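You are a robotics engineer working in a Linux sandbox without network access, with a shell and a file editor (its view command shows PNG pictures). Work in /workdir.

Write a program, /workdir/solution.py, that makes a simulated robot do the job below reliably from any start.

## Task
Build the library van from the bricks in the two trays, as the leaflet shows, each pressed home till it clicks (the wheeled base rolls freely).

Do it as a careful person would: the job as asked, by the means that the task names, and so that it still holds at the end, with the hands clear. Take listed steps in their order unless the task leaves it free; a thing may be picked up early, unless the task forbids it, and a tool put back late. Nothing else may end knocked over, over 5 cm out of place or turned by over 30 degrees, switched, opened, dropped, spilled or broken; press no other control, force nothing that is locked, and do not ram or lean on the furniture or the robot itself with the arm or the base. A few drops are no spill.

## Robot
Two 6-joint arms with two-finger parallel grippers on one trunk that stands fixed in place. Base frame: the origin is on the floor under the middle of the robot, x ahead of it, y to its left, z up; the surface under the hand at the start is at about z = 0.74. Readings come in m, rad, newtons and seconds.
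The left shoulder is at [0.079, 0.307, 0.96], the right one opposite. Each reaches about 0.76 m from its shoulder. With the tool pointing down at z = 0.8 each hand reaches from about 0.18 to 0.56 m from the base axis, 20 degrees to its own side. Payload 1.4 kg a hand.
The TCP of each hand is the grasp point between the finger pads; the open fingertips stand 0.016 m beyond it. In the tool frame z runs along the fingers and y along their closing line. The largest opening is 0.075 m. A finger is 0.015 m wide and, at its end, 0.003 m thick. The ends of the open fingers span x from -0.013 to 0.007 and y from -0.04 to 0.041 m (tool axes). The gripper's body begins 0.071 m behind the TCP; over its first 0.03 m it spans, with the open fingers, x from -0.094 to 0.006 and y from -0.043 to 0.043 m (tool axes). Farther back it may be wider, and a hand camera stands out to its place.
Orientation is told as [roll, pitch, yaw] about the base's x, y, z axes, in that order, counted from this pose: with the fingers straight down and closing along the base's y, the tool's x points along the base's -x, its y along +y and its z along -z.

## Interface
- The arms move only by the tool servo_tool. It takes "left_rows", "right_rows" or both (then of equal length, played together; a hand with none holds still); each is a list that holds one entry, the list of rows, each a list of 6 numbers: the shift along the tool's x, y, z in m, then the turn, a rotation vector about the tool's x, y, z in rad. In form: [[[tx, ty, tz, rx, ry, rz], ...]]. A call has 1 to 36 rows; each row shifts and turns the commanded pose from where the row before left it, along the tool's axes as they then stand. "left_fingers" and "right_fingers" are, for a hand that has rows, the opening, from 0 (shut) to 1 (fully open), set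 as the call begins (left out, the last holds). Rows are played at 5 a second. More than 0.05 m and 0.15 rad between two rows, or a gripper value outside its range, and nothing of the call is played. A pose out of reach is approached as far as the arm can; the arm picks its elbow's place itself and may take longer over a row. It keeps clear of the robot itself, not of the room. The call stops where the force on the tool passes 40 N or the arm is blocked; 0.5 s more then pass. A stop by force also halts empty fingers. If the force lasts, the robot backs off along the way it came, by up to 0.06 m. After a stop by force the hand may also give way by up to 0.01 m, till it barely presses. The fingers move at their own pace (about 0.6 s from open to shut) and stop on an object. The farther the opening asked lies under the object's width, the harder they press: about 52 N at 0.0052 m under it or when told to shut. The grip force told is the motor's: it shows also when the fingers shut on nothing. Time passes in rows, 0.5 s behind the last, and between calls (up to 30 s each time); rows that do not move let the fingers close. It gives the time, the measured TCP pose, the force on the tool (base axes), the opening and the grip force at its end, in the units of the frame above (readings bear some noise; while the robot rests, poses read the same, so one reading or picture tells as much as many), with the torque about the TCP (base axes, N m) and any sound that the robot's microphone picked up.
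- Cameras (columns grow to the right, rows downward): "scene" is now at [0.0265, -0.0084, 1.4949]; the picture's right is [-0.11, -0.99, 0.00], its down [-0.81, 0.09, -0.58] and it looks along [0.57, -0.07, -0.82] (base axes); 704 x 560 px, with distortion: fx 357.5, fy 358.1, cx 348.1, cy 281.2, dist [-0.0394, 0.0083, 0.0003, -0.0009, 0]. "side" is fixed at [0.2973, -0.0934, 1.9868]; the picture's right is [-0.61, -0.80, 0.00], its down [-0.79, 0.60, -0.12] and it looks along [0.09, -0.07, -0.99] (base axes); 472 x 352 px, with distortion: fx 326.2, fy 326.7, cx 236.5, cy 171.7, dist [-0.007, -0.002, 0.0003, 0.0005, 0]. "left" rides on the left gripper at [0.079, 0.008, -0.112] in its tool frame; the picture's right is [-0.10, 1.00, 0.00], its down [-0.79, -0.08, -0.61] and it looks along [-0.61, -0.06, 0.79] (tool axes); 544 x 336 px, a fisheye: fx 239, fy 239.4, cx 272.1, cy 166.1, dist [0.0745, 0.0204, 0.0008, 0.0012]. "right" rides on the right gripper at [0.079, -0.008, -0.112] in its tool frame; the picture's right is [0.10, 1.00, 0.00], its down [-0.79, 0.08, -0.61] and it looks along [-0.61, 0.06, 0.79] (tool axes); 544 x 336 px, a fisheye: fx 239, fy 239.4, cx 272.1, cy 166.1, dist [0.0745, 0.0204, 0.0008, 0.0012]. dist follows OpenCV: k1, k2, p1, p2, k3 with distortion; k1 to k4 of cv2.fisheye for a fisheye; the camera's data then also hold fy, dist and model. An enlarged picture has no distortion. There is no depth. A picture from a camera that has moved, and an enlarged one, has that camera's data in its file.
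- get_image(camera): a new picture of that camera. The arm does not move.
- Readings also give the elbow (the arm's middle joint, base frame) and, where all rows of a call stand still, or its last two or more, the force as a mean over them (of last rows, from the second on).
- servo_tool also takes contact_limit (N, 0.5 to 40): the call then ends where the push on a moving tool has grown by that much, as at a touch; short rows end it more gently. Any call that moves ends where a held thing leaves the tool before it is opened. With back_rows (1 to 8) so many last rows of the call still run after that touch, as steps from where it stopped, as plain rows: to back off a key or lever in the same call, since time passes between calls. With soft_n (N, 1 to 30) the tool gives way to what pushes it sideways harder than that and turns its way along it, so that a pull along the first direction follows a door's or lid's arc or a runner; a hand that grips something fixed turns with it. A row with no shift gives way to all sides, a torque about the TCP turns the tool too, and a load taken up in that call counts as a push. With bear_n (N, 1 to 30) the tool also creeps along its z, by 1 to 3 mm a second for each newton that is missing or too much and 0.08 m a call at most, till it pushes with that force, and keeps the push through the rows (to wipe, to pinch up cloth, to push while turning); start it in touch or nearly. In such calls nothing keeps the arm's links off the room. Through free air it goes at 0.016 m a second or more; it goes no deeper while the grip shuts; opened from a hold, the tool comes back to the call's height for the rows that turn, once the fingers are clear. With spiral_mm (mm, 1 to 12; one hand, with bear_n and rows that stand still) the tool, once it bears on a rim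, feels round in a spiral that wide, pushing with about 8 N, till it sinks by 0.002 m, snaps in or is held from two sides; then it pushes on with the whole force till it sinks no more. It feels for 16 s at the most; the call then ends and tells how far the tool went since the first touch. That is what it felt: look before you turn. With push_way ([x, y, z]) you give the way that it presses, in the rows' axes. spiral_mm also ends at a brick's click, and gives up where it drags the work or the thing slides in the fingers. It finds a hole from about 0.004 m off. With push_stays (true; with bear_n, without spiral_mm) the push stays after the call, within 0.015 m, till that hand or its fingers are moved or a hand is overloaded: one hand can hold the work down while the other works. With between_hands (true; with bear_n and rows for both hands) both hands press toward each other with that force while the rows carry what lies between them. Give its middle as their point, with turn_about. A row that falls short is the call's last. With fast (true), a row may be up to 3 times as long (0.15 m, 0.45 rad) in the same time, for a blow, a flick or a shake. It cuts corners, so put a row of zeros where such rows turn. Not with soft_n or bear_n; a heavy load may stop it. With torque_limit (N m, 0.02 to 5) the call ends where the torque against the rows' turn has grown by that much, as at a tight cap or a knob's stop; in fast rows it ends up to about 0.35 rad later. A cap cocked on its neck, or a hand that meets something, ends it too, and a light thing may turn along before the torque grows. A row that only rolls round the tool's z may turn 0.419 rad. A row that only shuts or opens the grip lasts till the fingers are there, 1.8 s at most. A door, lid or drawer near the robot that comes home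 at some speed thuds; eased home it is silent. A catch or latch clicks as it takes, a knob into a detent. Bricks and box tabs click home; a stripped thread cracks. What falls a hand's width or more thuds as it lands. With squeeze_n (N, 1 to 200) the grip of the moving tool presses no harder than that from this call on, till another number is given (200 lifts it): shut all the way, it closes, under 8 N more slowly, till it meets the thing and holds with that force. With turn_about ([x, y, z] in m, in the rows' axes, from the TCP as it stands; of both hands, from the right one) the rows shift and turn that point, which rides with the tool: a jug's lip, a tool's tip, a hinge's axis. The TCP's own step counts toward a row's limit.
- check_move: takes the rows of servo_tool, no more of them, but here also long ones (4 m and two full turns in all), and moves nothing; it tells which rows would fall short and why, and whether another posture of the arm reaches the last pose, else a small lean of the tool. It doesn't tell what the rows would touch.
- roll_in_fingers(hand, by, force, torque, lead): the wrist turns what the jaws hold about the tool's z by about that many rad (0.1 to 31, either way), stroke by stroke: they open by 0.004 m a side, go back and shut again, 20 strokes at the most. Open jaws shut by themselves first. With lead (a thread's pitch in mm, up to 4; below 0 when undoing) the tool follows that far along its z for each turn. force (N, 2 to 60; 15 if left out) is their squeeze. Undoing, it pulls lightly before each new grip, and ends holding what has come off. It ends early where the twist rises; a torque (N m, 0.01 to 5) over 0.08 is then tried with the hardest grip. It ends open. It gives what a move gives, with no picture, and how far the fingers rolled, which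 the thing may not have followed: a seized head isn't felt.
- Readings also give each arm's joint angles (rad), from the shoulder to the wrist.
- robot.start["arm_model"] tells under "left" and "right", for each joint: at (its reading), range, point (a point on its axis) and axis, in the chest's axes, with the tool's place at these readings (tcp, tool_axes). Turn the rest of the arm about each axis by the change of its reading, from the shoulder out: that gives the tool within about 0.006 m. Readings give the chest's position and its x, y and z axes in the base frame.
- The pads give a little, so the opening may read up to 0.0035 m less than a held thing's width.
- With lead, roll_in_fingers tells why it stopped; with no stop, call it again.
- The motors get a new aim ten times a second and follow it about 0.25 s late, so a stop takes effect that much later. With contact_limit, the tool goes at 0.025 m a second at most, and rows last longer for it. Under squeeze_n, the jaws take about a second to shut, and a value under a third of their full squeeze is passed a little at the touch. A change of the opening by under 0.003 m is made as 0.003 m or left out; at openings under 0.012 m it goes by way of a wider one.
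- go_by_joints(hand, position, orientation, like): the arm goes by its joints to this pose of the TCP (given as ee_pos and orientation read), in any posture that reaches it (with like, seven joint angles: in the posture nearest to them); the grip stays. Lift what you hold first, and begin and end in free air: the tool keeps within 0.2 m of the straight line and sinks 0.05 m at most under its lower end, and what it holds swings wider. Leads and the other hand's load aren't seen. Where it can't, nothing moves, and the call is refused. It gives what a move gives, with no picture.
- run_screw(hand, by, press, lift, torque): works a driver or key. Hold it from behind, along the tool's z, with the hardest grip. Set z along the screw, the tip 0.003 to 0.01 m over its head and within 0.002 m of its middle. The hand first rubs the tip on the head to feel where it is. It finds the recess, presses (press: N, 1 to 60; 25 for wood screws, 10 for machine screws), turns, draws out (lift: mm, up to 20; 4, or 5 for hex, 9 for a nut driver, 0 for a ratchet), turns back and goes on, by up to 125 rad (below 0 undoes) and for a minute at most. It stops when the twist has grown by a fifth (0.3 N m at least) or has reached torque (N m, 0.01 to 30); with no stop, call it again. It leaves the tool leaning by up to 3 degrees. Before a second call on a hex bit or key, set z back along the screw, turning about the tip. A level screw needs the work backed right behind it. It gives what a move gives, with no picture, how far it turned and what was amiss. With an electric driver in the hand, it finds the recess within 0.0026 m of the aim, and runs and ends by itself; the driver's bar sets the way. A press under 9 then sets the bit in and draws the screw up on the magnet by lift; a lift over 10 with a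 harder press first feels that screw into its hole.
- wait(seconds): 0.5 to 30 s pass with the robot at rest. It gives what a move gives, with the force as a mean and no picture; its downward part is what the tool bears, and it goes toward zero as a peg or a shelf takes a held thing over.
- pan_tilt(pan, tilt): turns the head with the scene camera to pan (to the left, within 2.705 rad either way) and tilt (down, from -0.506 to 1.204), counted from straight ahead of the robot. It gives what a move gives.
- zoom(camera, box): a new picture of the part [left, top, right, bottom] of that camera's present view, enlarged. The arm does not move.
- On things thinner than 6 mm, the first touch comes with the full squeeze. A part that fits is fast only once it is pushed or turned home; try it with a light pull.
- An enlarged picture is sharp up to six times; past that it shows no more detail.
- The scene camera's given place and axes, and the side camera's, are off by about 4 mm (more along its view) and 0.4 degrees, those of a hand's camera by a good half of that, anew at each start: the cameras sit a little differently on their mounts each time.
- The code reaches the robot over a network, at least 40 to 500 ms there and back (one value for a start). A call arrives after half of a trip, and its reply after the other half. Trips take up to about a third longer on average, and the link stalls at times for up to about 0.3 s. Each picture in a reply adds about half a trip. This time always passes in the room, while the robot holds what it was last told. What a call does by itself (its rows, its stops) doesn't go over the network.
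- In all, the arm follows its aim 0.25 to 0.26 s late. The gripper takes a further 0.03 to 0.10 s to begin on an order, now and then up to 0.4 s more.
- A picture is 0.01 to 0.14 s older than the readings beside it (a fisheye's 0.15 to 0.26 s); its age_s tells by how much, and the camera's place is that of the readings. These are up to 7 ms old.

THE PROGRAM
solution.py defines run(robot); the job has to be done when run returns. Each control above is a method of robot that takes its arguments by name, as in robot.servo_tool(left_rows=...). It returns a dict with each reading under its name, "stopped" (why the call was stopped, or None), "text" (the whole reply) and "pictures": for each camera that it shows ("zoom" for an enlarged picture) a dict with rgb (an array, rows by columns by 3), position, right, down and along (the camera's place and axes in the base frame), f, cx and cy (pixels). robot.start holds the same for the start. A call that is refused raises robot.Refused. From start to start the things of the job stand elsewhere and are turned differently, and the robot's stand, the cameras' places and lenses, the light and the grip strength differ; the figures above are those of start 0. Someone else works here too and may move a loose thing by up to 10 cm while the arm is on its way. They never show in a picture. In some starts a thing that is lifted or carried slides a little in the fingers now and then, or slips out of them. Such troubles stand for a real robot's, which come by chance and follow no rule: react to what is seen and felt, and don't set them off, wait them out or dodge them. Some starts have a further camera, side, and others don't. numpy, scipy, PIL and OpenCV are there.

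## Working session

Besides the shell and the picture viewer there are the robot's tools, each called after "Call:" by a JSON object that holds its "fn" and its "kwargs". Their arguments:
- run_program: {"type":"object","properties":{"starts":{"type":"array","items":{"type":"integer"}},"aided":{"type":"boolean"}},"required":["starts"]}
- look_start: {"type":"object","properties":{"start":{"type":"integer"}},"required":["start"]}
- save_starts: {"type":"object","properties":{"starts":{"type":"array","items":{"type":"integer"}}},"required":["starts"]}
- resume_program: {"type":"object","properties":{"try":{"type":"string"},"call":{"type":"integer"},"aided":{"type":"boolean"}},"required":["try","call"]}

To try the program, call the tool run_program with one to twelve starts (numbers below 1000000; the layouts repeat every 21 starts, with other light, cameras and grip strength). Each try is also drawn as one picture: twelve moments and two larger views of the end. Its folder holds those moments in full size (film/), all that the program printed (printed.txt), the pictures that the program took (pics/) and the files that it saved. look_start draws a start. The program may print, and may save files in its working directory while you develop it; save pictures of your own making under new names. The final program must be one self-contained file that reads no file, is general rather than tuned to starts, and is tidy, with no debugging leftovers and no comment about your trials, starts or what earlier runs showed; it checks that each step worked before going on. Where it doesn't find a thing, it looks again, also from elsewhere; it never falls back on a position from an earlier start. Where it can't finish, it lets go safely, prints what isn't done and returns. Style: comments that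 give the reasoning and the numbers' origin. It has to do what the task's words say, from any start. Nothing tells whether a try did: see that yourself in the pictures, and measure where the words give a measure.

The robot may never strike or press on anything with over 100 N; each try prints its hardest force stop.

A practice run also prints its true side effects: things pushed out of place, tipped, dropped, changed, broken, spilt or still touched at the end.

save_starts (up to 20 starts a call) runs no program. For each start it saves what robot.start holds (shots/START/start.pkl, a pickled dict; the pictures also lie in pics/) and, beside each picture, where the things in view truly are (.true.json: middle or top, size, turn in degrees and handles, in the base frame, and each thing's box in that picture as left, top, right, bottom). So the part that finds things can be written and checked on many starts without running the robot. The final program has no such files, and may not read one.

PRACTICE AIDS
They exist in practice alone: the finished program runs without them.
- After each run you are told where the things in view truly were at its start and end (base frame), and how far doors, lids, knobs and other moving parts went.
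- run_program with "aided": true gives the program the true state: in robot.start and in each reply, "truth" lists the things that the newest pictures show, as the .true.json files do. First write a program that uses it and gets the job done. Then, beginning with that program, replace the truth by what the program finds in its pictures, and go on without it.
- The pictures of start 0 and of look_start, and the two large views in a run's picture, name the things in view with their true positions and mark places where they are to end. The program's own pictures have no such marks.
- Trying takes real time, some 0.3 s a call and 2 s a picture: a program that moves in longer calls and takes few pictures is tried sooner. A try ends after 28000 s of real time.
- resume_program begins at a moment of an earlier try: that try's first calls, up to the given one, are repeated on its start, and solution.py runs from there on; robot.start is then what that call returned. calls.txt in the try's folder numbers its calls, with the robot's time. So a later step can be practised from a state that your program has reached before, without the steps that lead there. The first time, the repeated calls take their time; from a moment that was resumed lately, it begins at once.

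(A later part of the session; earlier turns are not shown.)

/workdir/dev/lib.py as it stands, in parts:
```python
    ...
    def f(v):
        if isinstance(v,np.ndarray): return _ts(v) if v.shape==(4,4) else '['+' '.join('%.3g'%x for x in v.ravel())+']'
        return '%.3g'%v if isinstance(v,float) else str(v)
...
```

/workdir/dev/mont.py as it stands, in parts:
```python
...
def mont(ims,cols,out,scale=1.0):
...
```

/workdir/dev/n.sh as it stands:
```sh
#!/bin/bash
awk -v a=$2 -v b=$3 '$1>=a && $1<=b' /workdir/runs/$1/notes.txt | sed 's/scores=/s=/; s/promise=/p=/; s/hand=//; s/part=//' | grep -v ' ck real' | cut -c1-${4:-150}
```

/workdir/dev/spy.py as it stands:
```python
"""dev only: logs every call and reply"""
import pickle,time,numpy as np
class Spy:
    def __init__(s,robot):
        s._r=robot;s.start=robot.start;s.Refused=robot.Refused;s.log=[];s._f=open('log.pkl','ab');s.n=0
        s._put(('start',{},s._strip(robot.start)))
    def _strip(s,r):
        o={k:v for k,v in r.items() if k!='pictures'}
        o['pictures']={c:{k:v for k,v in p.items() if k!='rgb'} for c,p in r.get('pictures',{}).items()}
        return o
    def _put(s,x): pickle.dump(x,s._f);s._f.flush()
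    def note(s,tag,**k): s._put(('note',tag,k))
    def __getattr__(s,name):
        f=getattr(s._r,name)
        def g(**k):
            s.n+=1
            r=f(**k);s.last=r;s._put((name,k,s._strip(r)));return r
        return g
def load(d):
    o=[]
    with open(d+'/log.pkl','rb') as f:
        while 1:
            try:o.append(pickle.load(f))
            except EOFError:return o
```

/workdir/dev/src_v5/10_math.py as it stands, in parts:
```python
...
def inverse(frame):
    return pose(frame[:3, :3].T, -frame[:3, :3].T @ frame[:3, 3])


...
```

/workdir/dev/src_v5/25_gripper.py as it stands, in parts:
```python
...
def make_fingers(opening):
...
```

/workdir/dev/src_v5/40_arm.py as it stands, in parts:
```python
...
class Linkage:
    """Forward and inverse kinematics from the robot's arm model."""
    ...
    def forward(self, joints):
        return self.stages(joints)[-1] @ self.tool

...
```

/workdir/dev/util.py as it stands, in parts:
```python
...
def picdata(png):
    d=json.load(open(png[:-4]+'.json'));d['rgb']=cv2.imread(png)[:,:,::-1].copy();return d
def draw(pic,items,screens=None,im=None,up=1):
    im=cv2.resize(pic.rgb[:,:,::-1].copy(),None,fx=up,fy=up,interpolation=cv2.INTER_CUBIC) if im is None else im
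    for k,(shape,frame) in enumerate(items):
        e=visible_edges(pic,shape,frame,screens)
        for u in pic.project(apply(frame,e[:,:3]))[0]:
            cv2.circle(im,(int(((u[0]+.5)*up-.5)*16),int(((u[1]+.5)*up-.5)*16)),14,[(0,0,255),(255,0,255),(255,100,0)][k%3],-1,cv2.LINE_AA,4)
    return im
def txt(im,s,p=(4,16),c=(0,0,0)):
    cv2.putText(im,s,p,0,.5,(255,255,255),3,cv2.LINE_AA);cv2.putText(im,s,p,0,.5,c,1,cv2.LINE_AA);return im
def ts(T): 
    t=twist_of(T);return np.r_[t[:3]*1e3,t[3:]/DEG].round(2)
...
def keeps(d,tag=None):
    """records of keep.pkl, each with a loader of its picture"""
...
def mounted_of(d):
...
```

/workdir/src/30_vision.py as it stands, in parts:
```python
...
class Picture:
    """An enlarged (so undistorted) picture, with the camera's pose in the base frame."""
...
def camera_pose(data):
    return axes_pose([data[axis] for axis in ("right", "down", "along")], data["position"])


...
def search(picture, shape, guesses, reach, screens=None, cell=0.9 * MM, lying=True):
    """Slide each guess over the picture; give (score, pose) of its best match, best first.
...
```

```bash
cd /workdir && cat > dev/m3.py <<'EOF'
import sys,re,glob,numpy as np
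np.set_printoptions(precision=2,suppress=True,linewidth=170)
def vec(l,k): return np.array(list(map(float,re.search(k+r'=\[([^]]*)\]',l)[1].split())))
def mounts(d):
    cur=None;out=[]
    for l in open(d+'/notes.txt'):
        w=l.split();t=w[1]
        if t=='MOUNT': cur=dict(run=d[5:],n=w[0],slot=l.split('slot=')[1].strip(),tries=[],view=None);out.append(cur);state=None
        elif cur is None: continue
        elif t=='hold': cur['hold']=vec(l,'hold')
        elif t=='measure':
            seen=vec(l,'seen');sc=vec(l,'scores')
            if state=='press': cur['tries'][-1]['after'].append(seen)
        elif t=='land': land=vec(l,' at');last=seen;state=None
        elif t=='press':
            if state!='press': cur['tries'].append(dict(land=land,slope=(last-land)[:2]/(last[2]-3.8),after=[],miss=False,sc=sc))
            state='press'
        elif t=='MISSED': cur['tries'][-1]['miss']=True;state=None
        elif t=='SEATED': cur['view']=vec(l,'view');cur['end']=int(w[0]);cur=None
        elif t=='TROUBLE': cur=None
    return out
if __name__=='__main__':
    M=[m for d in sorted(glob.glob('runs/03[12]_*')) for m in mounts(d)]
    print(len(M),np.bincount([sum(t['miss'] for t in m['tries']) for m in M]))
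    for m in M:
        if any(t['miss'] for t in m['tries']):
            print(m['run'],m['n'],m['slot'],'view',m['view'],'slope',m['tries'][0]['slope'])
            for t in m['tries'][:5]+m['tries'][5:][-1:]:
                if t['after']: print('    ','MISS' if t['miss'] else 'hit ',t['land'][[0,1,3,4,5]],'->',t['after'][0][:3],t['after'][-2 if t['miss'] else -1][:3])
EOF
python dev/m3.py
```

```text
381 [366   9   2   2   1   0   0   0   0   1]
031_start65 475 green brick 1x2 at (-2.5, 0) view [-1.    0.01] slope [0.39 0.06]
     MISS [ 0.4 -0.2 -1.2 -0.3 -0.7] -> [ 0.4 -0.2  3.4] [ 0.3 -0.2  3.4]
     hit  [ 1.1 -0.  -1.4 -0.5 -0.8] -> [ 0.8  0.3 -0.9] [ 0.9  0.2 -0.9]
031_start65 738 white window 1x2 at (1, 1.5) view [-1.   -0.01] slope [0.04 0.43]
     MISS [ 0.3 -0.1 -0.6  0.  -0.8] -> [0.5 0.3 3.6] [0.1 0.5 4. ]
     MISS [ 0.9 -0.  -0.8 -0.4 -0.3] -> [ 1.6 -0.6  3.6] [ 1.2 -0.5  4.1]
     hit  [ 0.4  0.2 -0.5  0.3 -0.4] -> [0.3 0.3 0.1] [0.2 0.4 0.3]
031_start71 718 white window 1x2 at (1, 1.5) view [-1. -0.] slope [ 0.06 -0.45]
     MISS [ 0.4 -0.2 -0.3  0.3 -1. ] -> [ 0.7 -0.4  4.2] [ 0.6 -0.5  4.2]
     MISS [ 0.4 -0.  -0.2  0.5 -1. ] -> [ 0.7 -0.4  4.1] [ 0.6 -0.4  4.2]
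     MISS [-0.   0.  -0.1  0.8 -0.9] -> [ 0.3 -0.4  4.1] [ 0.3 -0.4  4.2]
     MISS [ 1.  -0.   0.1  0.9 -1. ] -> [ 1.1 -0.4  4.3] [ 1.1 -0.4  4.3]
     hit  [-0.1  0.2  0.   1.4 -1. ] -> [0.3 0.2 0.3] [0.3 0.2 0.3]
031_start73 1563 orange round 1x1 at (1.5, -0.5) view [-0.97  0.26] slope [0.11 0.29]
     MISS [ 1.1 -0.  -0.  -0.5 -1. ] -> [ 0.9 -0.7  1.6] [ 0.8 -0.6  1.6]
     hit  [ 1.4 -0.4  0.  -0.4 -1. ] -> [ 1.2 -1.1  1.5] [ 2.1 -0.9 -3.1]
031_start77 517 green brick 1x2 at (-2.5, 0) view [ 1. -0.] slope [-0.39  0.04]
     MISS [-0.2 -0.2 -0.9 -0.6  1.2] -> [ 0.3 -0.2  3.4] [ 0.3 -0.3  3.3]
     hit  [-0.7 -0.2 -1.  -0.5  1.2] -> [-0.6  0.  -0.6] [-0.6  0.1 -0.6]
032_start103 651 orange brick 1x2 at (-0.5, 0) view [0.01 1.  ] slope [ 0.38 -0.03]
     MISS [-0.  -1.2 -0.  -0.3  0.5] -> [-0.  -1.4  3.7] [-0.  -1.3  3.7]
     MISS [ 0.  -1.3  0.7 -0.3  0.5] -> [ 0.  -1.3  3.8] [-0.  -1.3  3.8]
     hit  [ 0.3 -0.4 -0.   0.  -1. ] -> [ 0.  -0.4 -0.1] [ 0.1 -0.6 -0.3]
032_start89 451 green brick 1x2 at (-2.5, 0) view [-1.   -0.01] slope [0.37 0.04]
     MISS [ 0.5 -0.2 -0.6 -0.  -1.1] -> [ 0.2 -0.2  3.1] [ 0.2 -0.2  3.2]
     hit  [ 0.9 -0.2 -0.7 -0.5 -1.2] -> [ 0.7 -0.  -0.9] [ 0.9 -0.1 -1.1]
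032_start90 186 teal brick 2x4 at (-2, -1) view [-0.  1.] slope [-0.03 -0.47]
     MISS [ 0.1 -1.3  0.4  0.1 -0.3] -> [ 0.  -1.5  3.9] [ 0.  -1.5  3.9]
     hit  [ 0.  -0.7  0.5  0.  -0.3] -> [-0.1  0.  -0. ] [-0.1 -0.1 -0. ]
032_start90 827 white window 1x2 at (1, 1.5) view [-1.  0.] slope [ 0.11 -0.48]
     MISS [ 0.6  0.2  0.1  0.3 -0.9] -> [ 0.7 -0.3  4.6] [ 0.8 -0.2  4.4]
     MISS [ 0.  -0.1  0.2  0.9 -1. ] -> [ 0.1 -0.4  4.5] [ 0.1 -0.5  4.5]
     MISS [ 0.1  0.   0.5  0.8 -0.1] -> [ 0.1 -0.4  4.2] [ 0.1 -0.4  4.3]
     hit  [ 0.4  0.1  0.8  0.7 -0.5] -> [0.2 0.3 0.2] [0.2 0.3 0.3]
032_start91 668 white window 1x2 at (1, -1.5) view [-1.   -0.01] slope [0.08 0.55]
     MISS [ 0.3 -0.  -0.4  0.4  1.1] -> [0.6 0.5 4.1] [0.4 0.4 4.4]
     MISS [ 0.4 -0.1 -0.4  0.5  1.1] -> [0.4 0.4 4.4] [0.4 0.4 4.4]
     MISS [-0.3  0.1 -0.5  0.8 -0.2] -> [-0.1  0.5  4.3] [-0.2  0.5  4.4]
     MISS [-0.   0.1 -0.6  1.2 -0.2] -> [-0.1  0.5  4.4] [-0.1  0.5  4.4]
     MISS [ 0.8  0.  -0.7  1.1 -0.1] -> [0.7 0.4 4.3] [0.8 0.4 4.3]
     hit  [ 0.6 -0.5 -0.5  0.8  0.3] -> [ 0.4 -0.4  0.2] [ 0.3 -0.4  0.4]
032_start91 1228 orange round 1x1 at (1.5, -0.5) view [ 0.97 -0.26] slope [-0.06  0.35]
     MISS [-0.9  0.1  0.4 -0.   0.9] -> [-1.  -0.4  2.3] [-0.9 -0.4  2.4]
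     hit  [-1.5  0.3  0.5  0.1  0.9] -> [-1.3  0.2  0.9] [-1.3  0.3  0.9]
032_start93 748 white window 1x2 at (1, -1.5) view [-0.  1.] slope [ 0.   -0.44]
     MISS [-0.  -0.5 -0.   0.3 -1.1] -> [-0.1 -0.3  3.7] [-0.1 -0.3  3.7]
     hit  [-0.1 -0.5 -0.1 -0.2  0.2] -> [-0.1 -0.2  0.1] [-0.1 -0.2  0.1]
032_start94 393 yellow brick 1x2 at (-1.5, 0) view None slope [ 0.44 -0.02]
     MISS [ 0.2 -1.1  0.4 -0.5 -0.6] -> [-0.4 -3.3  2.3] [ 0.3 -3.3  2. ]
     MISS [-0.1 -1.7  1.2  0.2 -0.9] -> [-0.8 -2.2  2.4] [-0.4 -1.3  3.5]
     MISS [ 0.1 -2.1  1.3  0.4 -0.9] -> [-0.3 -2.3  2.5] [-0.5 -3.7  1.3]
032_start97 716 white window 1x2 at (1, 1.5) view [-1.   -0.01] slope [0.06 0.45]
     MISS [ 0.4  0.3  0.2  0.2 -0.6] -> [0.4 0.6 4. ] [0.4 0.6 4.2]
     hit  [ 0.4 -0.1  0.1  0.4 -0.4] -> [ 0.2 -0.2 -0.2] [ 0.3 -0.2 -0.2]
032_start99 427 green brick 1x2 at (-2.5, 0) view [1. 0.] slope [-0.4   0.02]
     MISS [-0.3  0.2  0.   0.1 -0.1] -> [0.  0.1 3.4] [0.  0.1 3.4]
     hit  [-0.7 -0.1 -0.   0.2 -0.1] -> [-0.7  0.  -0.8] [-0.8  0.  -0.8]
```

```bash
cd /workdir && cat > dev/m4.py <<'EOF'
import sys;sys.path.insert(0,'dev')
from m3 import *
import collections
M=[m for d in sorted(glob.glob('runs/029_*')+glob.glob('runs/03[12]_*')) for m in mounts(d)]
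G=collections.defaultdict(list)
for m in M:
    if m['view'] is None or not m['tries'][-1]['after']: continue
    t=m['tries'][-1];a=t['after'][-1];v=m['view'];s=t['slope']
    across=np.array([v[1],-v[0]]);
    cross=abs(s@across)>abs(s@v)
    if cross: across*=np.sign(s@across)
    if a[2]>0.9: continue
    k=m['slot'].split(' at')[0];k=k if '1x2' in k and 'brick' in k else k.split(' ',1)[1]
    G[k,'cross' if cross else 'along%+d'%np.sign(s@v)].append([a[:2]@v,a[:2]@across,a[2],t['land'][:2]@v,t['land'][:2]@across,len(m['tries'])>1])
for k in sorted(G):
    A=np.array(G[k]);print(k,len(A),'seated',np.median(A[:,:3],0),'sd',A[:,:3].std(0),'land',A[:,3:5].mean(0),'missed',int(A[:,5].sum()))
EOF
python dev/m4.py
```

```text
('blue brick 1x2', 'cross') 27 seated [-0.5  0.  -0.5] sd [0.23 0.11 0.3 ] land [-0.37 -0.03] missed 0
('brick 2x4', 'along-1') 44 seated [-0.2  0.  -0.1] sd [0.11 0.13 0.17] land [-0.27 -0.01] missed 1
('brick 2x4', 'cross') 42 seated [-0.4 -0.  -0.2] sd [0.11 0.08 0.29] land [-0.31  0.01] missed 0
('green brick 1x2', 'along-1') 18 seated [-0.7 -0.  -0.6] sd [0.18 0.13 0.28] land [-0.54 -0.01] missed 5
('green brick 1x2', 'cross') 9 seated [-1.   0.1 -0.9] sd [0.25 0.22 0.47] land [-0.5   0.03] missed 3
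('orange brick 1x2', 'cross') 27 seated [-0.6  0.  -0.5] sd [0.24 0.09 0.37] land [-0.4  0. ] missed 2
('plate 2x4', 'along-1') 43 seated [-0.3  0.  -0.3] sd [0.12 0.09 0.16] land [-0.31  0.01] missed 1
('plate 3x4', 'cross') 22 seated [-0.1  0.   0.1] sd [0.13 0.12 0.27] land [-0.25 -0.04] missed 0
('purple brick 1x2', 'cross') 27 seated [-0.5  0.1 -0.4] sd [0.19 0.16 0.33] land [-0.38  0.05] missed 0
('red brick 1x2', 'along-1') 11 seated [-0.3 -0.  -0.1] sd [0.13 0.09 0.31] land [-0.35 -0.01] missed 0
('red brick 1x2', 'cross') 17 seated [-0.5  0.  -0.4] sd [0.12 0.03 0.24] land [-0.4   0.03] missed 2
('round 1x1', 'cross') 22 seated [-0.88 -0.09 -1.  ] sd [0.41 0.14 0.71] land [-1.01  0.02] missed 6
('slope 2x2', 'cross') 43 seated [-0.3  0.   0.1] sd [0.39 0.12 0.55] land [-0.37 -0.01] missed 0
('slope 2x4', 'cross') 29 seated [-0.3  0.  -0.3] sd [0.18 0.09 0.19] land [-0.24  0.02] missed 0
('window 1x2', 'along-1') 7 seated [-0.5  0.  -0.2] sd [0.12 0.11 0.24] land [-0.37  0.03] missed 1
('window 1x2', 'cross') 47 seated [-0.3 -0.1 -0.2] sd [0.25 0.21 0.33] land [-0.35 -0.04] missed 6
('window 1x4', 'cross') 49 seated [-0.4 -0.  -0.4] sd [0.15 0.1  0.36] land [-0.3  -0.02] missed 0
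('yellow brick 1x2', 'cross') 27 seated [-0.5  0.  -0.4] sd [0.19 0.08 0.28] land [-0.37 -0.02] missed 0
```

```bash
cd /workdir && bash dev/n.sh 032_start94 385 445 170 | sed -e 's/scores=/s=/; s/force=.*//' ; grep -c NEIGHBOUR runs/03[12]_*/notes.txt | grep -v ":0"; grep -h NEIGHBOUR runs/03[12]_*/notes.txt
```

```text
385 locate left yellow brick 1x2 score=0.613 miss=[-3.7 -0.3 0.4 0.0 0.3 0.4]
387 locate left yellow brick 1x2 score=0.522 miss=[0.6 -0.2 0.4 0.3 -0.2 0.0]
387   above miss=[-0.1 2.4 -26.7 -0.4 0.1 -0.0] room=7
389 locate left yellow brick 1x2 score=0.525 miss=[0.5 -0.7 -0.4 0.0 -0.1 0.1]
389   above miss=[-0.3 -0.1 -26.4 -0.1 -0.1 0.3] room=7
390   at grip miss=[-0.1 0.1 0.5 -0.3 -0.1 0.3] 
391   shut miss=[-0.1 0.1 0.5 -0.3 -0.1 0.3] 
393 hold score=0.476 miss=[-2.6 0.4 0.6 -0.1 -0.1 -0.2] opening=0.0304 hold=[1.9 0.0 25.7 127.2 -127.2 -0.1]
393 MOUNT slot=yellow brick 1x2 at (-1.5, 0)
393 travel left route=2 room=21.4
395 hold score=0.399 miss=[0.0 -0.0 -0.1 0.0 -0.3 0.1] opening=0.0304 hold=[1.5 2.6 25.1 -127.0 -127.4 0.0]
396 locate left black base score=0.484 miss=[-1.3 1.1 0.5 0.2 0.5 -0.3]
398 measure seen=[8.5 -2.6 31.2 -0.2 -1.6 -1.2] s=[0.431 0.417] van=[0.7 -1.2 0.8 -0.2 -0.3 0.2] 
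400 measure seen=[7.5 -2.5 31.4 -0.8 -1.7 -1.0] s=[0.432 0.43] van=[0.6 0.4 0.2 0.1 0.0 -0.1] 
402 measure seen=[8.9 -2.6 8.6 -0.7 -1.8 -0.9] s=[0.311 0.383] van=[0.1 0.9 -0.0 0.1 -0.0 0.0] 
402   land at at=[6.8 -2.5 3.8 -0.7 -1.0 -0.9] p=2.85e-22
404 measure seen=[1.3 -0.6 9.1 0.0 -0.4 -0.9] s=[0.325 0.373] van=[-0.5 0.0 -0.1 -0.1 -0.1 -0.0] 
404   land at at=[-0.9 -0.5 3.8 0.0 0.4 -0.9] p=0.0098
406 measure seen=[2.0 -0.6 9.1 -0.0 -0.6 -0.9] s=[0.329 0.375] van=[-0.2 -0.0 0.1 0.0 0.1 0.0] 
406   land at at=[-0.3 -0.5 3.8 0.0 0.2 -0.9] p=0.723
408 measure seen=[1.7 -0.6 9.1 0.0 -0.6 -0.8] s=[0.326 0.369] van=[0.0 -0.2 0.1 -0.1 -0.0 -0.0] 
408   land at at=[-0.6 -0.5 3.8 0.1 0.2 -0.8] p=0.119
410 measure seen=[0.6 -0.6 9.0 -0.0 -0.4 -0.7] s=[0.357 0.382] van=[-0.0 0.6 -0.1 0.1 0.0 -0.0] 
410   land at at=[-1.7 -0.5 3.8 0.0 0.4 -0.7] p=0.000126
412 measure seen=[1.1 -0.9 8.8 -0.1 -0.6 -0.7] s=[0.345 0.37] van=[-0.1 -0.0 0.0 -0.0 0.0 -0.0] 
412   land at at=[-1.1 -0.8 3.8 -0.0 0.2 -0.7] p=0.00343
414 measure seen=[1.4 -0.8 8.9 -0.1 -0.7 -0.7] s=[0.35 0.374] van=[0.1 -0.4 -0.0 -0.0 -0.0 0.0] 
414   land at at=[-0.8 -0.6 3.8 -0.0 0.1 -0.7] p=0.0391
416 measure seen=[1.7 -0.9 8.8 0.0 -0.9 -0.6] s=[0.325 0.372] van=[-0.4 0.4 0.2 0.0 0.0 -0.0] 
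416   land at at=[-0.5 -0.8 3.8 0.1 -0.1 -0.6] p=0.191
418 measure seen=[2.9 -1.2 8.6 0.2 -1.2 -0.6] s=[0.327 0.38] van=[-0.7 -0.4 -0.0 0.0 -0.0 0.0] 
418   land at at=[0.8 -1.1 3.8 0.2 -0.4 -0.6] p=0.0096
420 measure seen=[0.7 -1.1 8.7 0.2 -0.8 -0.6] s=[0.37 0.376] van=[-0.2 0.4 -0.1 0.1 -0.0 -0.0] 
420   land at at=[-1.4 -1.0 3.8 0.3 -0.0 -0.6] p=0.000445
422 measure seen=[2.4 -1.2 8.8 0.4 -1.3 -0.6] s=[0.316 0.381] van=[-0.7 0.0 0.1 -0.0 0.0 -0.0] 
422 NEIGHBOUR gaps=[0.656 0.628 0.677]
422   land at at=[0.2 -1.1 3.8 0.4 -0.5 -0.6] p=0.739
424   press n=9 
425 measure seen=[-0.4 -3.3 2.3 0.6 -0.2 -0.6] s=[0.297 0.402] van=[-2.6 -1.4 -1.4 -0.2 -0.1 0.0] 
426   press n=13.5 
427 measure seen=[-0.4 -2.8 3.1 0.6 0.0 -0.6] s=[0.346 0.402] van=[0.1 -0.6 -0.6 -0.0 -0.1 0.0] 
428   press n=19.8 
429 measure seen=[0.3 -3.4 1.9 7.3 -1.4 -0.4] s=[0.303 0.403] van=[-2.2 -0.4 -0.1 -0.1 -0.0 -0.0] 
432 measure seen=[0.3 -3.3 2.0 7.5 -1.4 -0.4] s=[0.296 0.404] van=[-0.7 0.7 0.4 0.1 0.1 -0.0] 
434 measure seen=[2.6 -3.7 6.6 7.6 -2.3 -0.3] s=[0.307 0.399] van=[0.1 0.5 0.4 -0.0 -0.0 -0.0] 
434 MISSED spot=[0.213 -1.08]
435 locate left black base score=0.429 miss=[-0.1 0.1 -0.1 0.1 0.1 0.0]
436 measure seen=[2.6 -3.7 6.6 7.7 -2.2 -0.3] s=[0.31 0.393] van=[0.1 -0.1 0.2 -0.1 -0.2 0.0] 
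436   land at at=[1.3 -3.6 3.8 7.7 -1.8 -0.3] p=1.26e-09
438 locate left black base score=0.455 miss=[-0.0 0.3 -0.2 0.2 0.2 -0.0]
440 measure seen=[-1.1 -3.4 31.6 -0.4 0.1 -0.8] s=[0.331 0.431] van=[-1.2 -0.2 1.2 -0.0 0.1 0.1] 
442 measure seen=[0.5 -3.6 8.5 -0.2 -0.3 -0.8] s=[0.318 0.381] van=[0.1 -0.0 0.1 -0.1 -0.1 0.0] 
442   land at at=[-1.5 -3.7 3.8 -0.2 0.5 -0.8] p=2.13e-10
444 measure seen=[1.5 -1.7 8.6 0.6 -0.5 -0.9] s=[0.346 0.374] van=[0.1 0.3 0.1 0.0 -0.1 0.0] 
444   land at at=[-0.6 -1.7 3.8 0.6 0.2 -0.9] p=0.153
runs/032_start103/notes.txt:5
runs/032_start90/notes.txt:1
runs/032_start94/notes.txt:3
runs/032_start96/notes.txt:1
231 NEIGHBOUR gaps=[0.592 0.552 0.415]
668 NEIGHBOUR gaps=[0.66 0.567 0.803]
682 NEIGHBOUR gaps=[0.73 0.893 0.621]
992 NEIGHBOUR gaps=[1.31 1.53 1.36]
998 NEIGHBOUR gaps=[0.637 0.826 0.516]
203 NEIGHBOUR gaps=[0.841 0.518 0.819]
422 NEIGHBOUR gaps=[0.656 0.628 0.677]
476 NEIGHBOUR gaps=[0.641 0.538 0.6]
715 NEIGHBOUR gaps=[0.556 0.559 0.515]
171 NEIGHBOUR gaps=[1.48 1.3 1.58]
```

```bash
cd /workdir && cat src/25_gripper.py; ls runs/032_start94/pics | wc -l; ls runs/032_start94/pics | sed -n 150,160p; cat dev/mont.py; cat dev/util.py
```

```text
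# ---------------------------------------------------------------------------
# The gripper, in the tool's axes
# ---------------------------------------------------------------------------

FULL_OPENING = 0.075
NOTHING_HELD = 8 * MM       # half the width of the narrowest part
FINGERTIP = 16 * MM
# Sections of a finger in mm: distance behind its tip, thickness, and how far it
# reaches along -x. It ends at x = 6 on the camera's side. Measured with the
# other hand's camera.
FINGER = np.array([(0, 3, 7), (15, 5.5, 21), (28, 10, 33), (55, 26, 58), (87, 26, 88)]) * MM
FINGER_FRONT = 6 * MM
HOUSING = [box_corners((-0.094, -0.052, -0.10), (0.008, 0.052, -0.071)),
           box_corners((-0.078, -0.034, -0.20), (-0.01, 0.034, -0.10)),
           box_corners((-0.01, -0.014, -0.128), (0.07, 0.014, -0.112)),     # the camera's stalk
           box_corners((0.066, -0.026, -0.138), (0.104, 0.026, -0.102))]    # the camera


def finger_sections(opening, side):
    """Four corners for each section: inner front, outer front, outer back, inner back."""
    return np.array([[(x, side * (opening / 2 + y), FINGERTIP - behind)
                      for x, y in ((FINGER_FRONT, 0), (FINGER_FRONT, thick), (-back, thick), (-back, 0))]
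                     for behind, thick, back in FINGER])


def make_fingers(opening):
    hulls, edges = [], []
    for side in (-1, 1):
        sections = finger_sections(opening, side)
        hulls += [np.vstack(pair) for pair in zip(sections, sections[1:])]
        edges += [line(a[corner], b[corner]) for a, b in zip(sections[:2], sections[1:]) for corner in (1, 3)]
        edges += [line(sections[0, 0], sections[0, corner]) for corner in (1, 3)]
    return Shape(hulls, edges)
1254
1080_zoom.png
1083_zoom.json
1083_zoom.png
1093_zoom.json
1093_zoom.png
1095_zoom.json
1095_zoom.png
1097_zoom.json
1097_zoom.png
109_zoom.json
109_zoom.png
import sys,cv2,numpy as np
def mont(ims,cols,out,scale=1.0):
    ims=[cv2.imread(i) if isinstance(i,str) else i for i in ims]
    if scale!=1: ims=[cv2.resize(i,None,fx=scale,fy=scale,interpolation=cv2.INTER_CUBIC if scale>1 else cv2.INTER_AREA) for i in ims]
    h=max(i.shape[0] for i in ims);w=max(i.shape[1] for i in ims)
    rows=(len(ims)+cols-1)//cols
    M=np.zeros((rows*h,cols*w,3),np.uint8)
    for k,i in enumerate(ims):
        M[k//cols*h:k//cols*h+i.shape[0],k%cols*w:k%cols*w+i.shape[1]]=i
    cv2.imwrite(out,M)
if __name__=='__main__':
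    mont(sys.argv[4:],int(sys.argv[2]),sys.argv[1],float(sys.argv[3]))
import glob,json,os
from lib import *
import lib
from spy import load
from mont import mont
def picdata(png):
    d=json.load(open(png[:-4]+'.json'));d['rgb']=cv2.imread(png)[:,:,::-1].copy();return d
def draw(pic,items,screens=None,im=None,up=1):
    im=cv2.resize(pic.rgb[:,:,::-1].copy(),None,fx=up,fy=up,interpolation=cv2.INTER_CUBIC) if im is None else im
    for k,(shape,frame) in enumerate(items):
        e=visible_edges(pic,shape,frame,screens)
        for u in pic.project(apply(frame,e[:,:3]))[0]:
            cv2.circle(im,(int(((u[0]+.5)*up-.5)*16),int(((u[1]+.5)*up-.5)*16)),14,[(0,0,255),(255,0,255),(255,100,0)][k%3],-1,cv2.LINE_AA,4)
    return im
def txt(im,s,p=(4,16),c=(0,0,0)):
    cv2.putText(im,s,p,0,.5,(255,255,255),3,cv2.LINE_AA);cv2.putText(im,s,p,0,.5,c,1,cv2.LINE_AA);return im
def ts(T): 
    t=twist_of(T);return np.r_[t[:3]*1e3,t[3:]/DEG].round(2)
import pickle
def keeps(d,tag=None):
    """records of keep.pkl, each with a loader of its picture"""
    L=[x for x in load(d) if x[0]!='note']
    Z=sorted(glob.glob(f'{d}/pics/*_zoom.png'),key=lambda f:int(f.split('/')[-1].split('_')[0]))
    F=dict(zip([n for n,x in enumerate(L) if x[0]=='zoom'],Z))
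    with open(d+'/keep.pkl','rb') as f:
        while 1:
            try: k=pickle.load(f)
            except EOFError: return
            if tag in(None,k['tag']):
                k['file']=F.get(k['n']);k['pic']=lambda k=k:Picture(picdata(k['file']),k['camera']);yield k
def mounted_of(d):
    S={str(s):s for st in LEAFLET for s in st};o=[];cur=None
    for l in open(d+'/notes.txt'):
        if ' MOUNT ' in l: cur=S[l.split('slot=')[1].strip()]
        if ' SEATED ' in l: o.append(cur)
    V=[SHAPES['base']]
    for s in o: V.append(V[-1].joined(SHAPES[s.kind],s.frame))
    return o,V
```

```bash
cd /workdir && cat > dev/w1.py <<'EOF'
import sys;sys.path.insert(0,'/workdir/dev')
from util import *
d='/workdir/runs/'+sys.argv[1];want=list(map(int,sys.argv[2:]));ims=[]
o,V=mounted_of(d)
for k in keeps(d,'measure'):
    if k['n'] in want:
        p=k['pic']();kind,m,sf,tool,op=k['keep']
        ims+=[txt(p.rgb[:,:,::-1].copy(),str(k['n'])),draw(p,[(SHAPES[kind],k['frames'][0]),(V[m],k['frames'][1]),(make_fingers(op),tool)])]
mont(ims,4,'/tmp/w.png',0.8)
EOF
python dev/w1.py 032_start94 400 406 422 425
```

```text
(no output)
```

View /tmp/w.png

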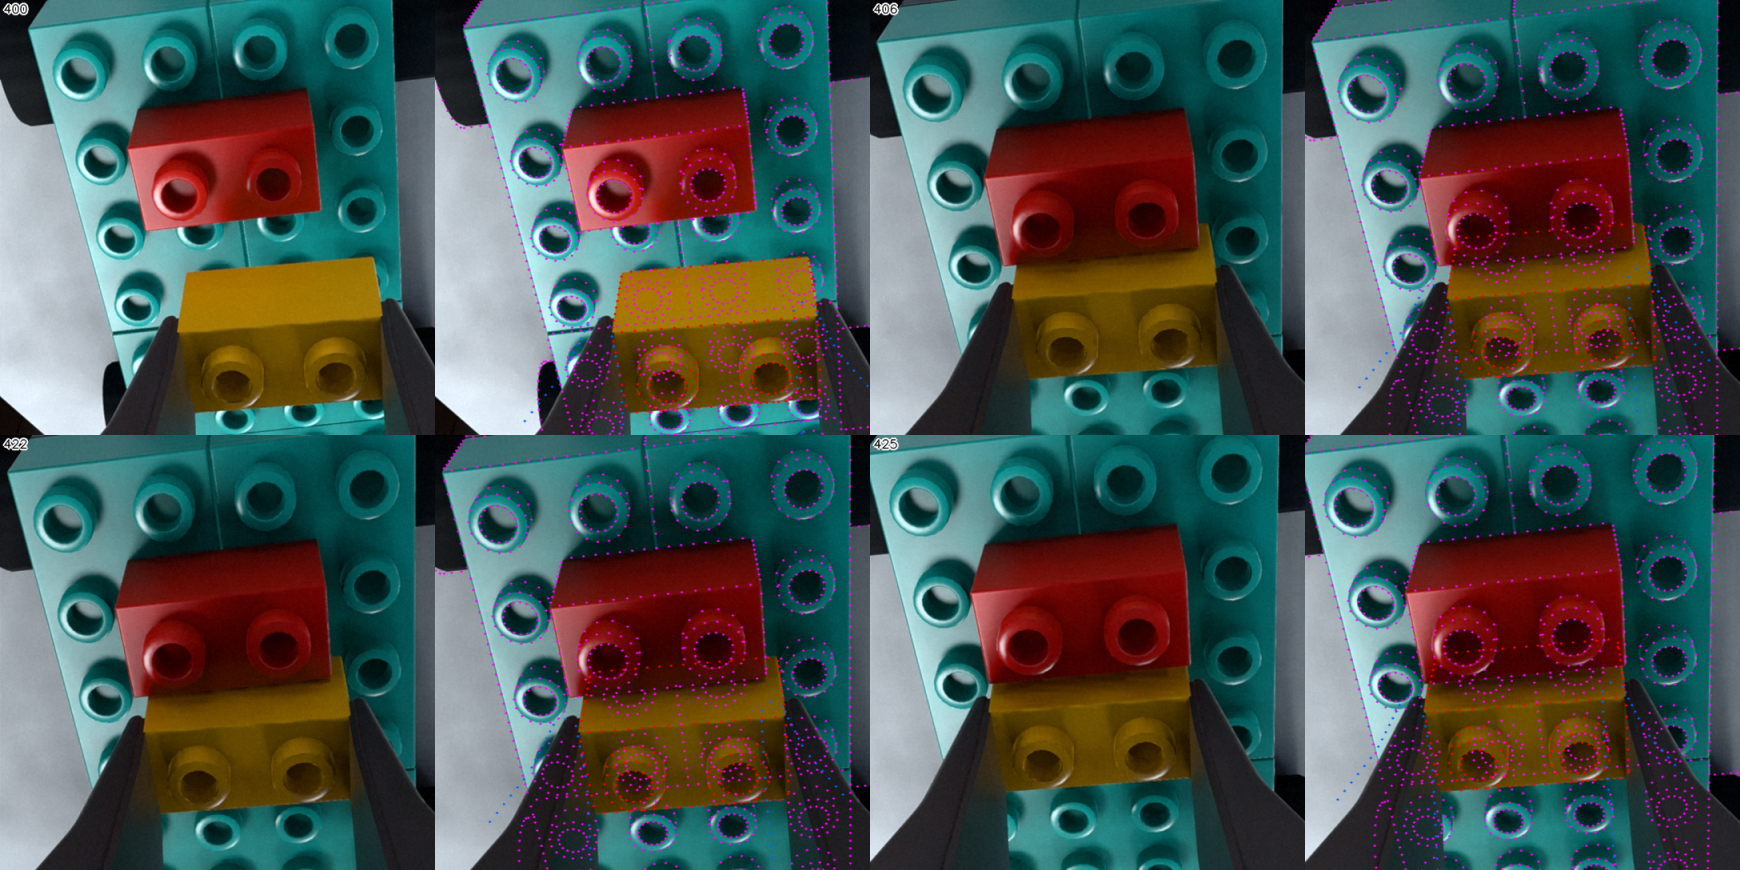

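```bash
cd /workdir && grep " hold " runs/032_start94/notes.txt | cut -c1-150 | head -24; sed -n 1,97p src/10_math.py
```

```text
26 hold score=0.478 miss=[-2.6 -0.1 -0.8 0.2 -0.1 -0.1] opening=0.0628 hold=[-1.5 0.0 14.8 -127.2 127.2 -0.2]
29 hold score=0.446 miss=[-0.1 -0.1 0.1 0.3 0.1 -0.0] opening=0.0628 hold=[-1.4 2.6 15.6 -127.1 126.9 -0.3]
44 hold score=0.459 miss=[0.1 -2.6 -0.1 0.2 0.1 -0.3] opening=0.0304 hold=[-1.7 0.0 25.5 180.0 -0.0 0.1]
47 hold score=0.473 miss=[-0.1 0.0 -0.2 0.0 0.1 -0.0] opening=0.0304 hold=[-1.6 2.6 25.6 -179.8 -0.4 -0.3]
61 hold score=0.383 miss=[0.7 2.8 0.4 0.5 -0.0 0.2] opening=0.0628 hold=[9.3 -0.0 32.9 0.0 -154.8 -0.0]
64 hold score=0.322 miss=[0.2 -0.0 -0.1 -0.0 0.1 -0.1] opening=0.0628 hold=[8.5 2.8 32.7 -0.1 -154.9 0.7]
79 hold score=0.485 miss=[-0.6 -2.8 -0.5 -0.6 0.2 -0.4] opening=0.0304 hold=[-1.6 -0.0 26.8 -180.0 -0.0 0.0]
81 hold score=0.432 miss=[0.4 -0.1 0.5 -0.2 -0.2 0.0] opening=0.0304 hold=[-2.1 2.8 27.2 179.4 0.6 0.3]
122 hold score=0.491 miss=[-0.2 -0.1 -0.7 -0.0 -0.0 0.2] opening=0.0308 hold=[0.1 0.0 26.3 180.0 0.0 0.1]
124 hold score=0.548 miss=[-0.0 0.0 -0.1 -0.1 0.0 -0.1] opening=0.0308 hold=[-0.1 0.1 27.0 180.0 -0.3 0.1]
141 hold score=0.545 miss=[2.6 -0.7 -0.8 -0.5 -0.0 -0.2] opening=0.0624 hold=[-0.7 -0.0 24.8 -127.2 -127.2 0.1]
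143 hold score=0.574 miss=[0.0 -0.1 0.1 -0.2 0.0 0.0] opening=0.0624 hold=[-1.4 2.6 25.7 -127.3 126.9 -0.5]
181 hold score=0.52 miss=[-1.9 1.0 0.2 -0.4 10.8 -0.1] opening=0.0644 hold=[-9.6 0.0 25.7 127.2 127.2 0.1]
183 hold score=0.554 miss=[-0.0 -0.0 -0.1 -0.1 0.1 -0.1] opening=0.0644 hold=[-8.6 -1.9 25.5 -121.7 -122.0 -12.0]
202 hold score=0.534 miss=[2.6 -0.7 -0.5 -0.3 0.0 -0.1] opening=0.0624 hold=[-0.8 0.0 25.4 -127.2 -127.2 0.1]
205 hold score=0.436 miss=[0.1 0.2 0.1 0.5 -0.2 0.1] opening=0.0624 hold=[-1.5 2.6 25.8 127.1 127.3 0.3]
291 hold score=0.514 miss=[0.6 2.5 -0.2 -0.1 0.2 -0.8] opening=0.0628 hold=[5.5 0.0 23.6 0.0 -135.5 -0.0]
293 hold score=0.491 miss=[0.1 0.1 -0.0 0.1 0.2 0.4] opening=0.0628 hold=[5.2 2.5 24.2 0.9 -135.3 -0.6]
307 hold score=0.514 miss=[0.6 2.5 0.5 0.0 -0.2 -0.5] opening=0.0624 hold=[-5.9 -0.0 27.2 -0.0 -179.9 -0.0]
309 hold score=0.489 miss=[-0.1 0.1 0.0 0.1 0.2 0.2] opening=0.0624 hold=[-6.4 2.5 26.8 -0.7 179.9 -0.0]
356 hold score=0.415 miss=[-2.7 0.1 0.2 0.1 0.4 -0.3] opening=0.0304 hold=[-2.0 -0.0 25.3 -127.2 127.2 -0.2]
358 hold score=0.479 miss=[0.0 -0.1 0.1 -0.0 -0.0 -0.0] opening=0.0304 hold=[-2.1 2.7 25.1 127.6 -126.9 0.8]
393 hold score=0.476 miss=[-2.6 0.4 0.6 -0.1 -0.1 -0.2] opening=0.0304 hold=[1.9 0.0 25.7 127.2 -127.2 -0.1]
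395 hold score=0.399 miss=[0.0 -0.0 -0.1 0.0 -0.3 0.1] opening=0.0304 hold=[1.5 2.6 25.1 -127.0 -127.4 0.0]
import collections
import contextlib
import copy
import functools
import itertools
import math

import cv2
import numpy as np
from scipy.spatial import ConvexHull, cKDTree
from scipy.spatial.transform import Rotation

MM = 0.001
DEG = math.pi / 180


# ---------------------------------------------------------------------------
# Poses (4 x 4 matrices)
# ---------------------------------------------------------------------------

def turn(vector):
    """Rotation matrix of a rotation vector."""
    return cv2.Rodrigues(np.asarray(vector, float))[0]


def turns(axis, angles):
    """Rotation matrices about one unit axis, for any array of angles."""
    cross, angles = np.cross(np.eye(3), axis), np.asarray(angles)[..., None, None]
    return np.eye(3) + np.sin(angles) * cross + (1 - np.cos(angles)) * (cross @ cross)


def turn_vector(matrix):
    return Rotation.from_matrix(matrix).as_rotvec()


def pose(rotation=np.eye(3), position=(0, 0, 0)):
    result = np.zeros(np.shape(rotation)[:-2] + (4, 4))
    result[..., :3, :3], result[..., :3, 3], result[..., 3, 3] = rotation, position, 1
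    return result


def shift(x=0.0, y=0.0, z=0.0):
    return pose(position=(x, y, z))


def spin(x=0.0, y=0.0, z=0.0):
    return pose(turn((x, y, z)))


def flat(x, y, z, yaw):
    """Pose of something that stands level."""
    return pose(turn((0, 0, yaw)), (x, y, z))


def turned(frame, yaw):
    """The pose turned about the upright through its origin."""
    return pose(turn((0, 0, yaw)) @ frame[:3, :3], frame[:3, 3])


def inverse(frame):
    return pose(frame[:3, :3].T, -frame[:3, :3].T @ frame[:3, 3])


def apply(frame, points):
    return np.asarray(points) @ frame[:3, :3].T + frame[:3, 3]


def twist_of(frame):
    """Shift and rotation vector of a pose, as six numbers."""
    return np.r_[frame[:3, 3], turn_vector(frame[:3, :3])]


def pose_of(twist):
    return pose(turn(twist[3:]), twist[:3])


def yaw_of(frame):
    return math.atan2(frame[1, 0], frame[0, 0])


def wrap(angle):
    return (angle + math.pi) % (2 * math.pi) - math.pi


def unit(vector):
    return np.asarray(vector) / (np.linalg.norm(vector) + 1e-12)


def turn_onto(vector, goal):
    """The least rotation that takes one unit vector to the other."""
    return turn(unit(np.cross(vector, goal)) * math.acos(min(1.0, np.dot(vector, goal))))


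def axes_pose(axes, position):
    """Pose from three rounded axes."""
    return pose(Rotation.from_matrix(np.array(axes, float).T).as_matrix(), position)
```

```bash
cd /workdir && cat > dev/m5.py <<'EOF'
import sys;sys.path.insert(0,'dev')
from m3 import *
for d in sorted(glob.glob('runs/029_*')+glob.glob('runs/03[12]_*')):
    H={'left':[],'right':[]};new=False
    for l in open(d+'/notes.txt'):
        w=l.split()
        if w[1]=='PICK': h=w[2][5:];k=0
        if w[1]=='hold':
            k+=1
            if k==2: H[h].append(vec(l,' hold')[1])
    print(d[5:],{h:round(float(np.median(v)),1) for h,v in H.items() if v},end=' | ')
EOF
python dev/m5.py
cat > dev/w2.py <<'EOF'
import sys;sys.path.insert(0,'/workdir/dev')
from util import *
ims=[]
for r in sys.argv[1:]:
    d='/workdir/runs/'+r
    L=[x for x in load(d) if x[0]!='note']
    Z=sorted(glob.glob(f'{d}/pics/*_zoom.png'),key=lambda f:int(f.split('/')[-1].split('_')[0]))
    print([ (z.split('/')[-1]) for z in Z[8:10]],[x[1] for x in L if x[0]=='zoom'][8:10])
    S=pickle.load(open(sorted(glob.glob(d+'/ck/*'))[1],'rb'))
    for z,h in zip(Z[8:10],S['hands']):
        p=Picture(picdata(z),h['mount']);print(ts(h['mount']))
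        ims.append(draw(p,[(make_fingers(0.075),np.eye(4))]))
mont(ims,2,'/tmp/w.png',1.3)
EOF
python dev/w2.py 032_start94
```

```text
029_start27 {'left': 1.7, 'right': -0.3} | 029_start29 {'left': 0.0, 'right': 0.9} | 029_start42 {'left': 0.0, 'right': -0.7} | 029_start44 {'left': 0.0, 'right': 0.4} | 029_start52 {'left': -0.1, 'right': -2.3} | 029_start53 {'left': 3.2, 'right': -0.4} | 029_start54 {'left': 3.0, 'right': 0.0} | 029_start56 {'left': -0.2, 'right': 0.1} | 029_start58 {'left': -1.7, 'right': 0.1} | 029_start61 {'left': -1.8, 'right': -0.6} | 031_start64 {'left': -0.2, 'right': 0.0} | 031_start65 {'left': 0.1, 'right': 0.0} | 031_start66 {'left': -0.1, 'right': 0.2} | 031_start67 {'left': -0.1, 'right': 0.1} | 031_start68 {'left': -0.1} | 031_start69 {'left': -0.1} | 031_start71 {'left': 0.0, 'right': 0.2} | 031_start73 {'left': 0.0, 'right': -0.9} | 031_start75 {'left': 0.1, 'right': 0.0} | 031_start77 {'left': 0.0, 'right': 0.1} | 032_start101 {'left': 0.0, 'right': 0.1} | 032_start102 {'left': -0.1, 'right': -0.2} | 032_start103 {'left': -0.2, 'right': 0.3} | 032_start84 {'left': 0.1, 'right': -1.9} | 032_start89 {'left': 0.0, 'right': 0.0} | 032_start90 {'left': 0.0, 'right': 0.6} | 032_start91 {'left': 0.0, 'right': 0.0} | 032_start93 {'left': 0.0, 'right': 2.4} | 032_start94 {'left': 2.7, 'right': 0.1} | 032_start96 {'left': 0.1, 'right': 1.0} | 032_start97 {'left': -0.1, 'right': 0.0} | 032_start99 {'left': -0.7, 'right': 0.0} | ['014_zoom.png', '016_zoom.png'] [{'camera': 'left', 'box': [179, 77, 367, 265]}, {'camera': 'right', 'box': [175, 74, 364, 263]}]
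[  81.09    9.77 -111.91  -28.42  -31.32   91.71]
[  78.61   -8.36 -108.89  -30.61  -27.66   80.99]
```

View /tmp/w.png

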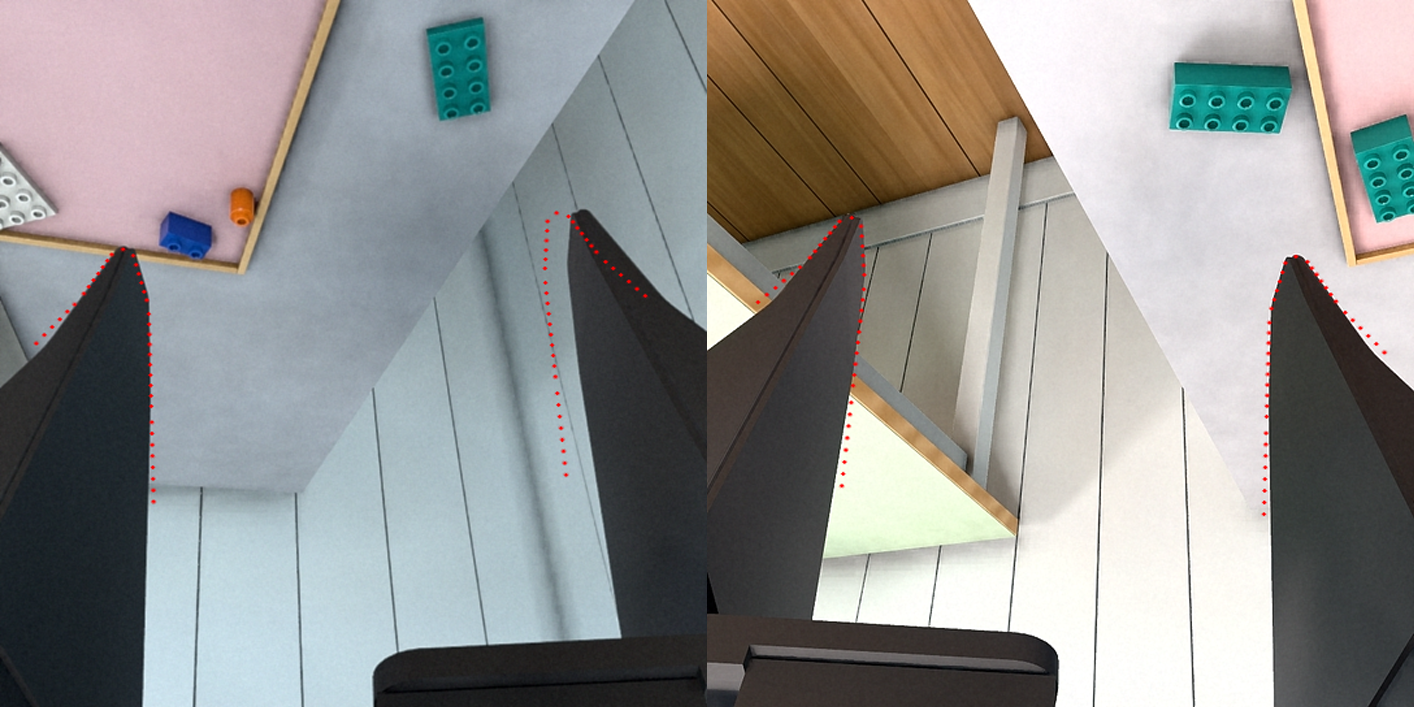

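```bash
cd /workdir && cat > dev/w3.py <<'EOF'
import sys;sys.path.insert(0,'/workdir/dev')
from util import *
D=[]
for d in sorted(glob.glob('/workdir/runs/0[23]*')):
    Z=sorted(glob.glob(f'{d}/pics/*_zoom.png'),key=lambda f:int(f.split('/')[-1].split('_')[0]))
    if len(Z)<10: continue
    try: L=[x for x in load(d) if x[0]!='note']
    except Exception as e: continue
    zs=[(i,x) for i,x in enumerate(L) if x[0]=='zoom']
    if [x[1]['camera'] for _,x in zs[8:10]]!=['left','right']: continue
    print(d,len(Z))
    st=pickle.load(open('/workdir/shots/0/start.pkl','rb'))
    for z,(i,x) in zip(Z[8:10],zs[8:10]):
        h=x[1]['camera'];r=[y[2] for y in L[:i] if y[0]=='pan_tilt'][-1]
        q=np.array(r[h+'_joint angles'])[JOINTS];data=picdata(z)
        D.append((d.split('/')[-1],h,data,inverse(Linkage(st,h).forward(q))@camera_pose(data)))
pickle.dump(D,open('/workdir/dev/fingers.pkl','wb'))
for x in D: print(x[0],x[1],ts(x[3]))
EOF
python dev/w3.py | tail -40; cat dev/spy.py; ls shots | tr '\n' ' '
```

```text
031_start66 left [  80.28    7.81 -111.53  -28.53  -31.48   91.88]
031_start66 right [  78.51   -7.1  -112.15  -30.54  -27.6    81.27]
031_start67 left [  80.19    7.66 -111.35  -28.38  -31.39   91.78]
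031_start67 right [  78.61   -7.17 -112.07  -30.52  -27.88   81.05]
031_start68 left [  79.91    7.54 -111.42  -28.38  -31.35   91.62]
031_start68 right [  78.31   -7.37 -112.48  -30.61  -27.89   80.96]
031_start69 left [  79.81    7.58 -111.46  -28.43  -31.23   91.79]
031_start69 right [  78.41   -7.   -111.99  -30.57  -27.67   81.14]
031_start71 left [  80.07    7.52 -112.03  -28.59  -31.37   91.76]
031_start71 right [  78.55   -7.34 -112.25  -30.6   -27.72   81.07]
031_start73 left [  80.04    7.84 -111.56  -28.45  -31.3    91.86]
031_start73 right [  78.64   -7.16 -112.31  -30.61  -27.8    81.13]
031_start75 left [  80.1     7.59 -111.75  -28.57  -31.35   91.67]
031_start75 right [  78.69   -7.07 -112.75  -30.73  -27.77   81.05]
031_start77 left [  80.27    7.6  -111.81  -28.4   -31.26   91.76]
031_start77 right [  78.43   -7.15 -112.02  -30.5   -27.77   81.08]
032_start101 left [  80.12    7.85 -111.83  -28.37  -31.32   91.83]
032_start101 right [  78.31   -7.38 -112.21  -30.52  -27.79   81.14]
032_start102 left [  80.16    7.65 -111.9   -28.4   -31.35   91.78]
032_start102 right [  78.58   -6.84 -112.49  -30.55  -27.64   81.11]
032_start103 left [  80.35    7.52 -111.76  -28.41  -31.22   91.8 ]
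032_start103 right [  78.86   -6.89 -112.32  -30.44  -27.59   81.06]
032_start84 left [  80.02    7.77 -111.36  -28.25  -31.35   91.93]
032_start84 right [  78.31   -7.09 -112.13  -30.5   -27.77   81.14]
032_start89 left [  80.24    7.76 -111.92  -28.41  -31.27   91.84]
032_start89 right [  78.39   -7.29 -112.41  -30.5   -27.82   81.13]
032_start90 left [  80.24    7.39 -111.82  -28.47  -31.38   91.72]
032_start90 right [  78.43   -7.12 -112.28  -30.62  -27.7    80.96]
032_start91 left [  80.36    7.47 -111.97  -28.41  -31.49   91.93]
032_start91 right [  78.37   -7.21 -112.4   -30.58  -27.82   81.15]
032_start93 left [  80.32    7.61 -111.73  -28.31  -31.32   91.85]
032_start93 right [  78.4    -6.94 -112.05  -30.41  -27.67   81.15]
032_start94 left [  80.48    7.59 -112.    -28.53  -31.38   91.68]
032_start94 right [  78.36   -6.79 -112.16  -30.64  -27.63   81.05]
032_start96 left [  80.23    7.58 -111.59  -28.44  -31.46   91.75]
032_start96 right [  78.5    -7.35 -111.95  -30.48  -27.77   81.07]
032_start97 left [  80.29    7.52 -111.92  -28.41  -31.4    91.81]
032_start97 right [  78.35   -6.75 -111.96  -30.59  -27.77   81.14]
032_start99 left [  79.92    7.67 -111.7   -28.41  -31.39   91.74]
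032_start99 right [  78.82   -7.11 -112.23  -30.51  -27.7    81.05]
"""dev only: logs every call and reply"""
import pickle,time,numpy as np
class Spy:
    def __init__(s,robot):
        s._r=robot;s.start=robot.start;s.Refused=robot.Refused;s.log=[];s._f=open('log.pkl','ab');s.n=0
        s._put(('start',{},s._strip(robot.start)))
    def _strip(s,r):
        o={k:v for k,v in r.items() if k!='pictures'}
        o['pictures']={c:{k:v for k,v in p.items() if k!='rgb'} for c,p in r.get('pictures',{}).items()}
        return o
    def _put(s,x): pickle.dump(x,s._f);s._f.flush()
    def note(s,tag,**k): s._put(('note',tag,k))
    def __getattr__(s,name):
        f=getattr(s._r,name)
        def g(**k):
            s.n+=1
            r=f(**k);s.last=r;s._put((name,k,s._strip(r)));return r
        return g
def load(d):
    o=[]
    with open(d+'/log.pkl','rb') as f:
        while 1:
            try:o.append(pickle.load(f))
            except EOFError:return o
0 1 10 11 12 13 14 15 16 17 18 19 2 3 4 5 6 7 8 9 
```

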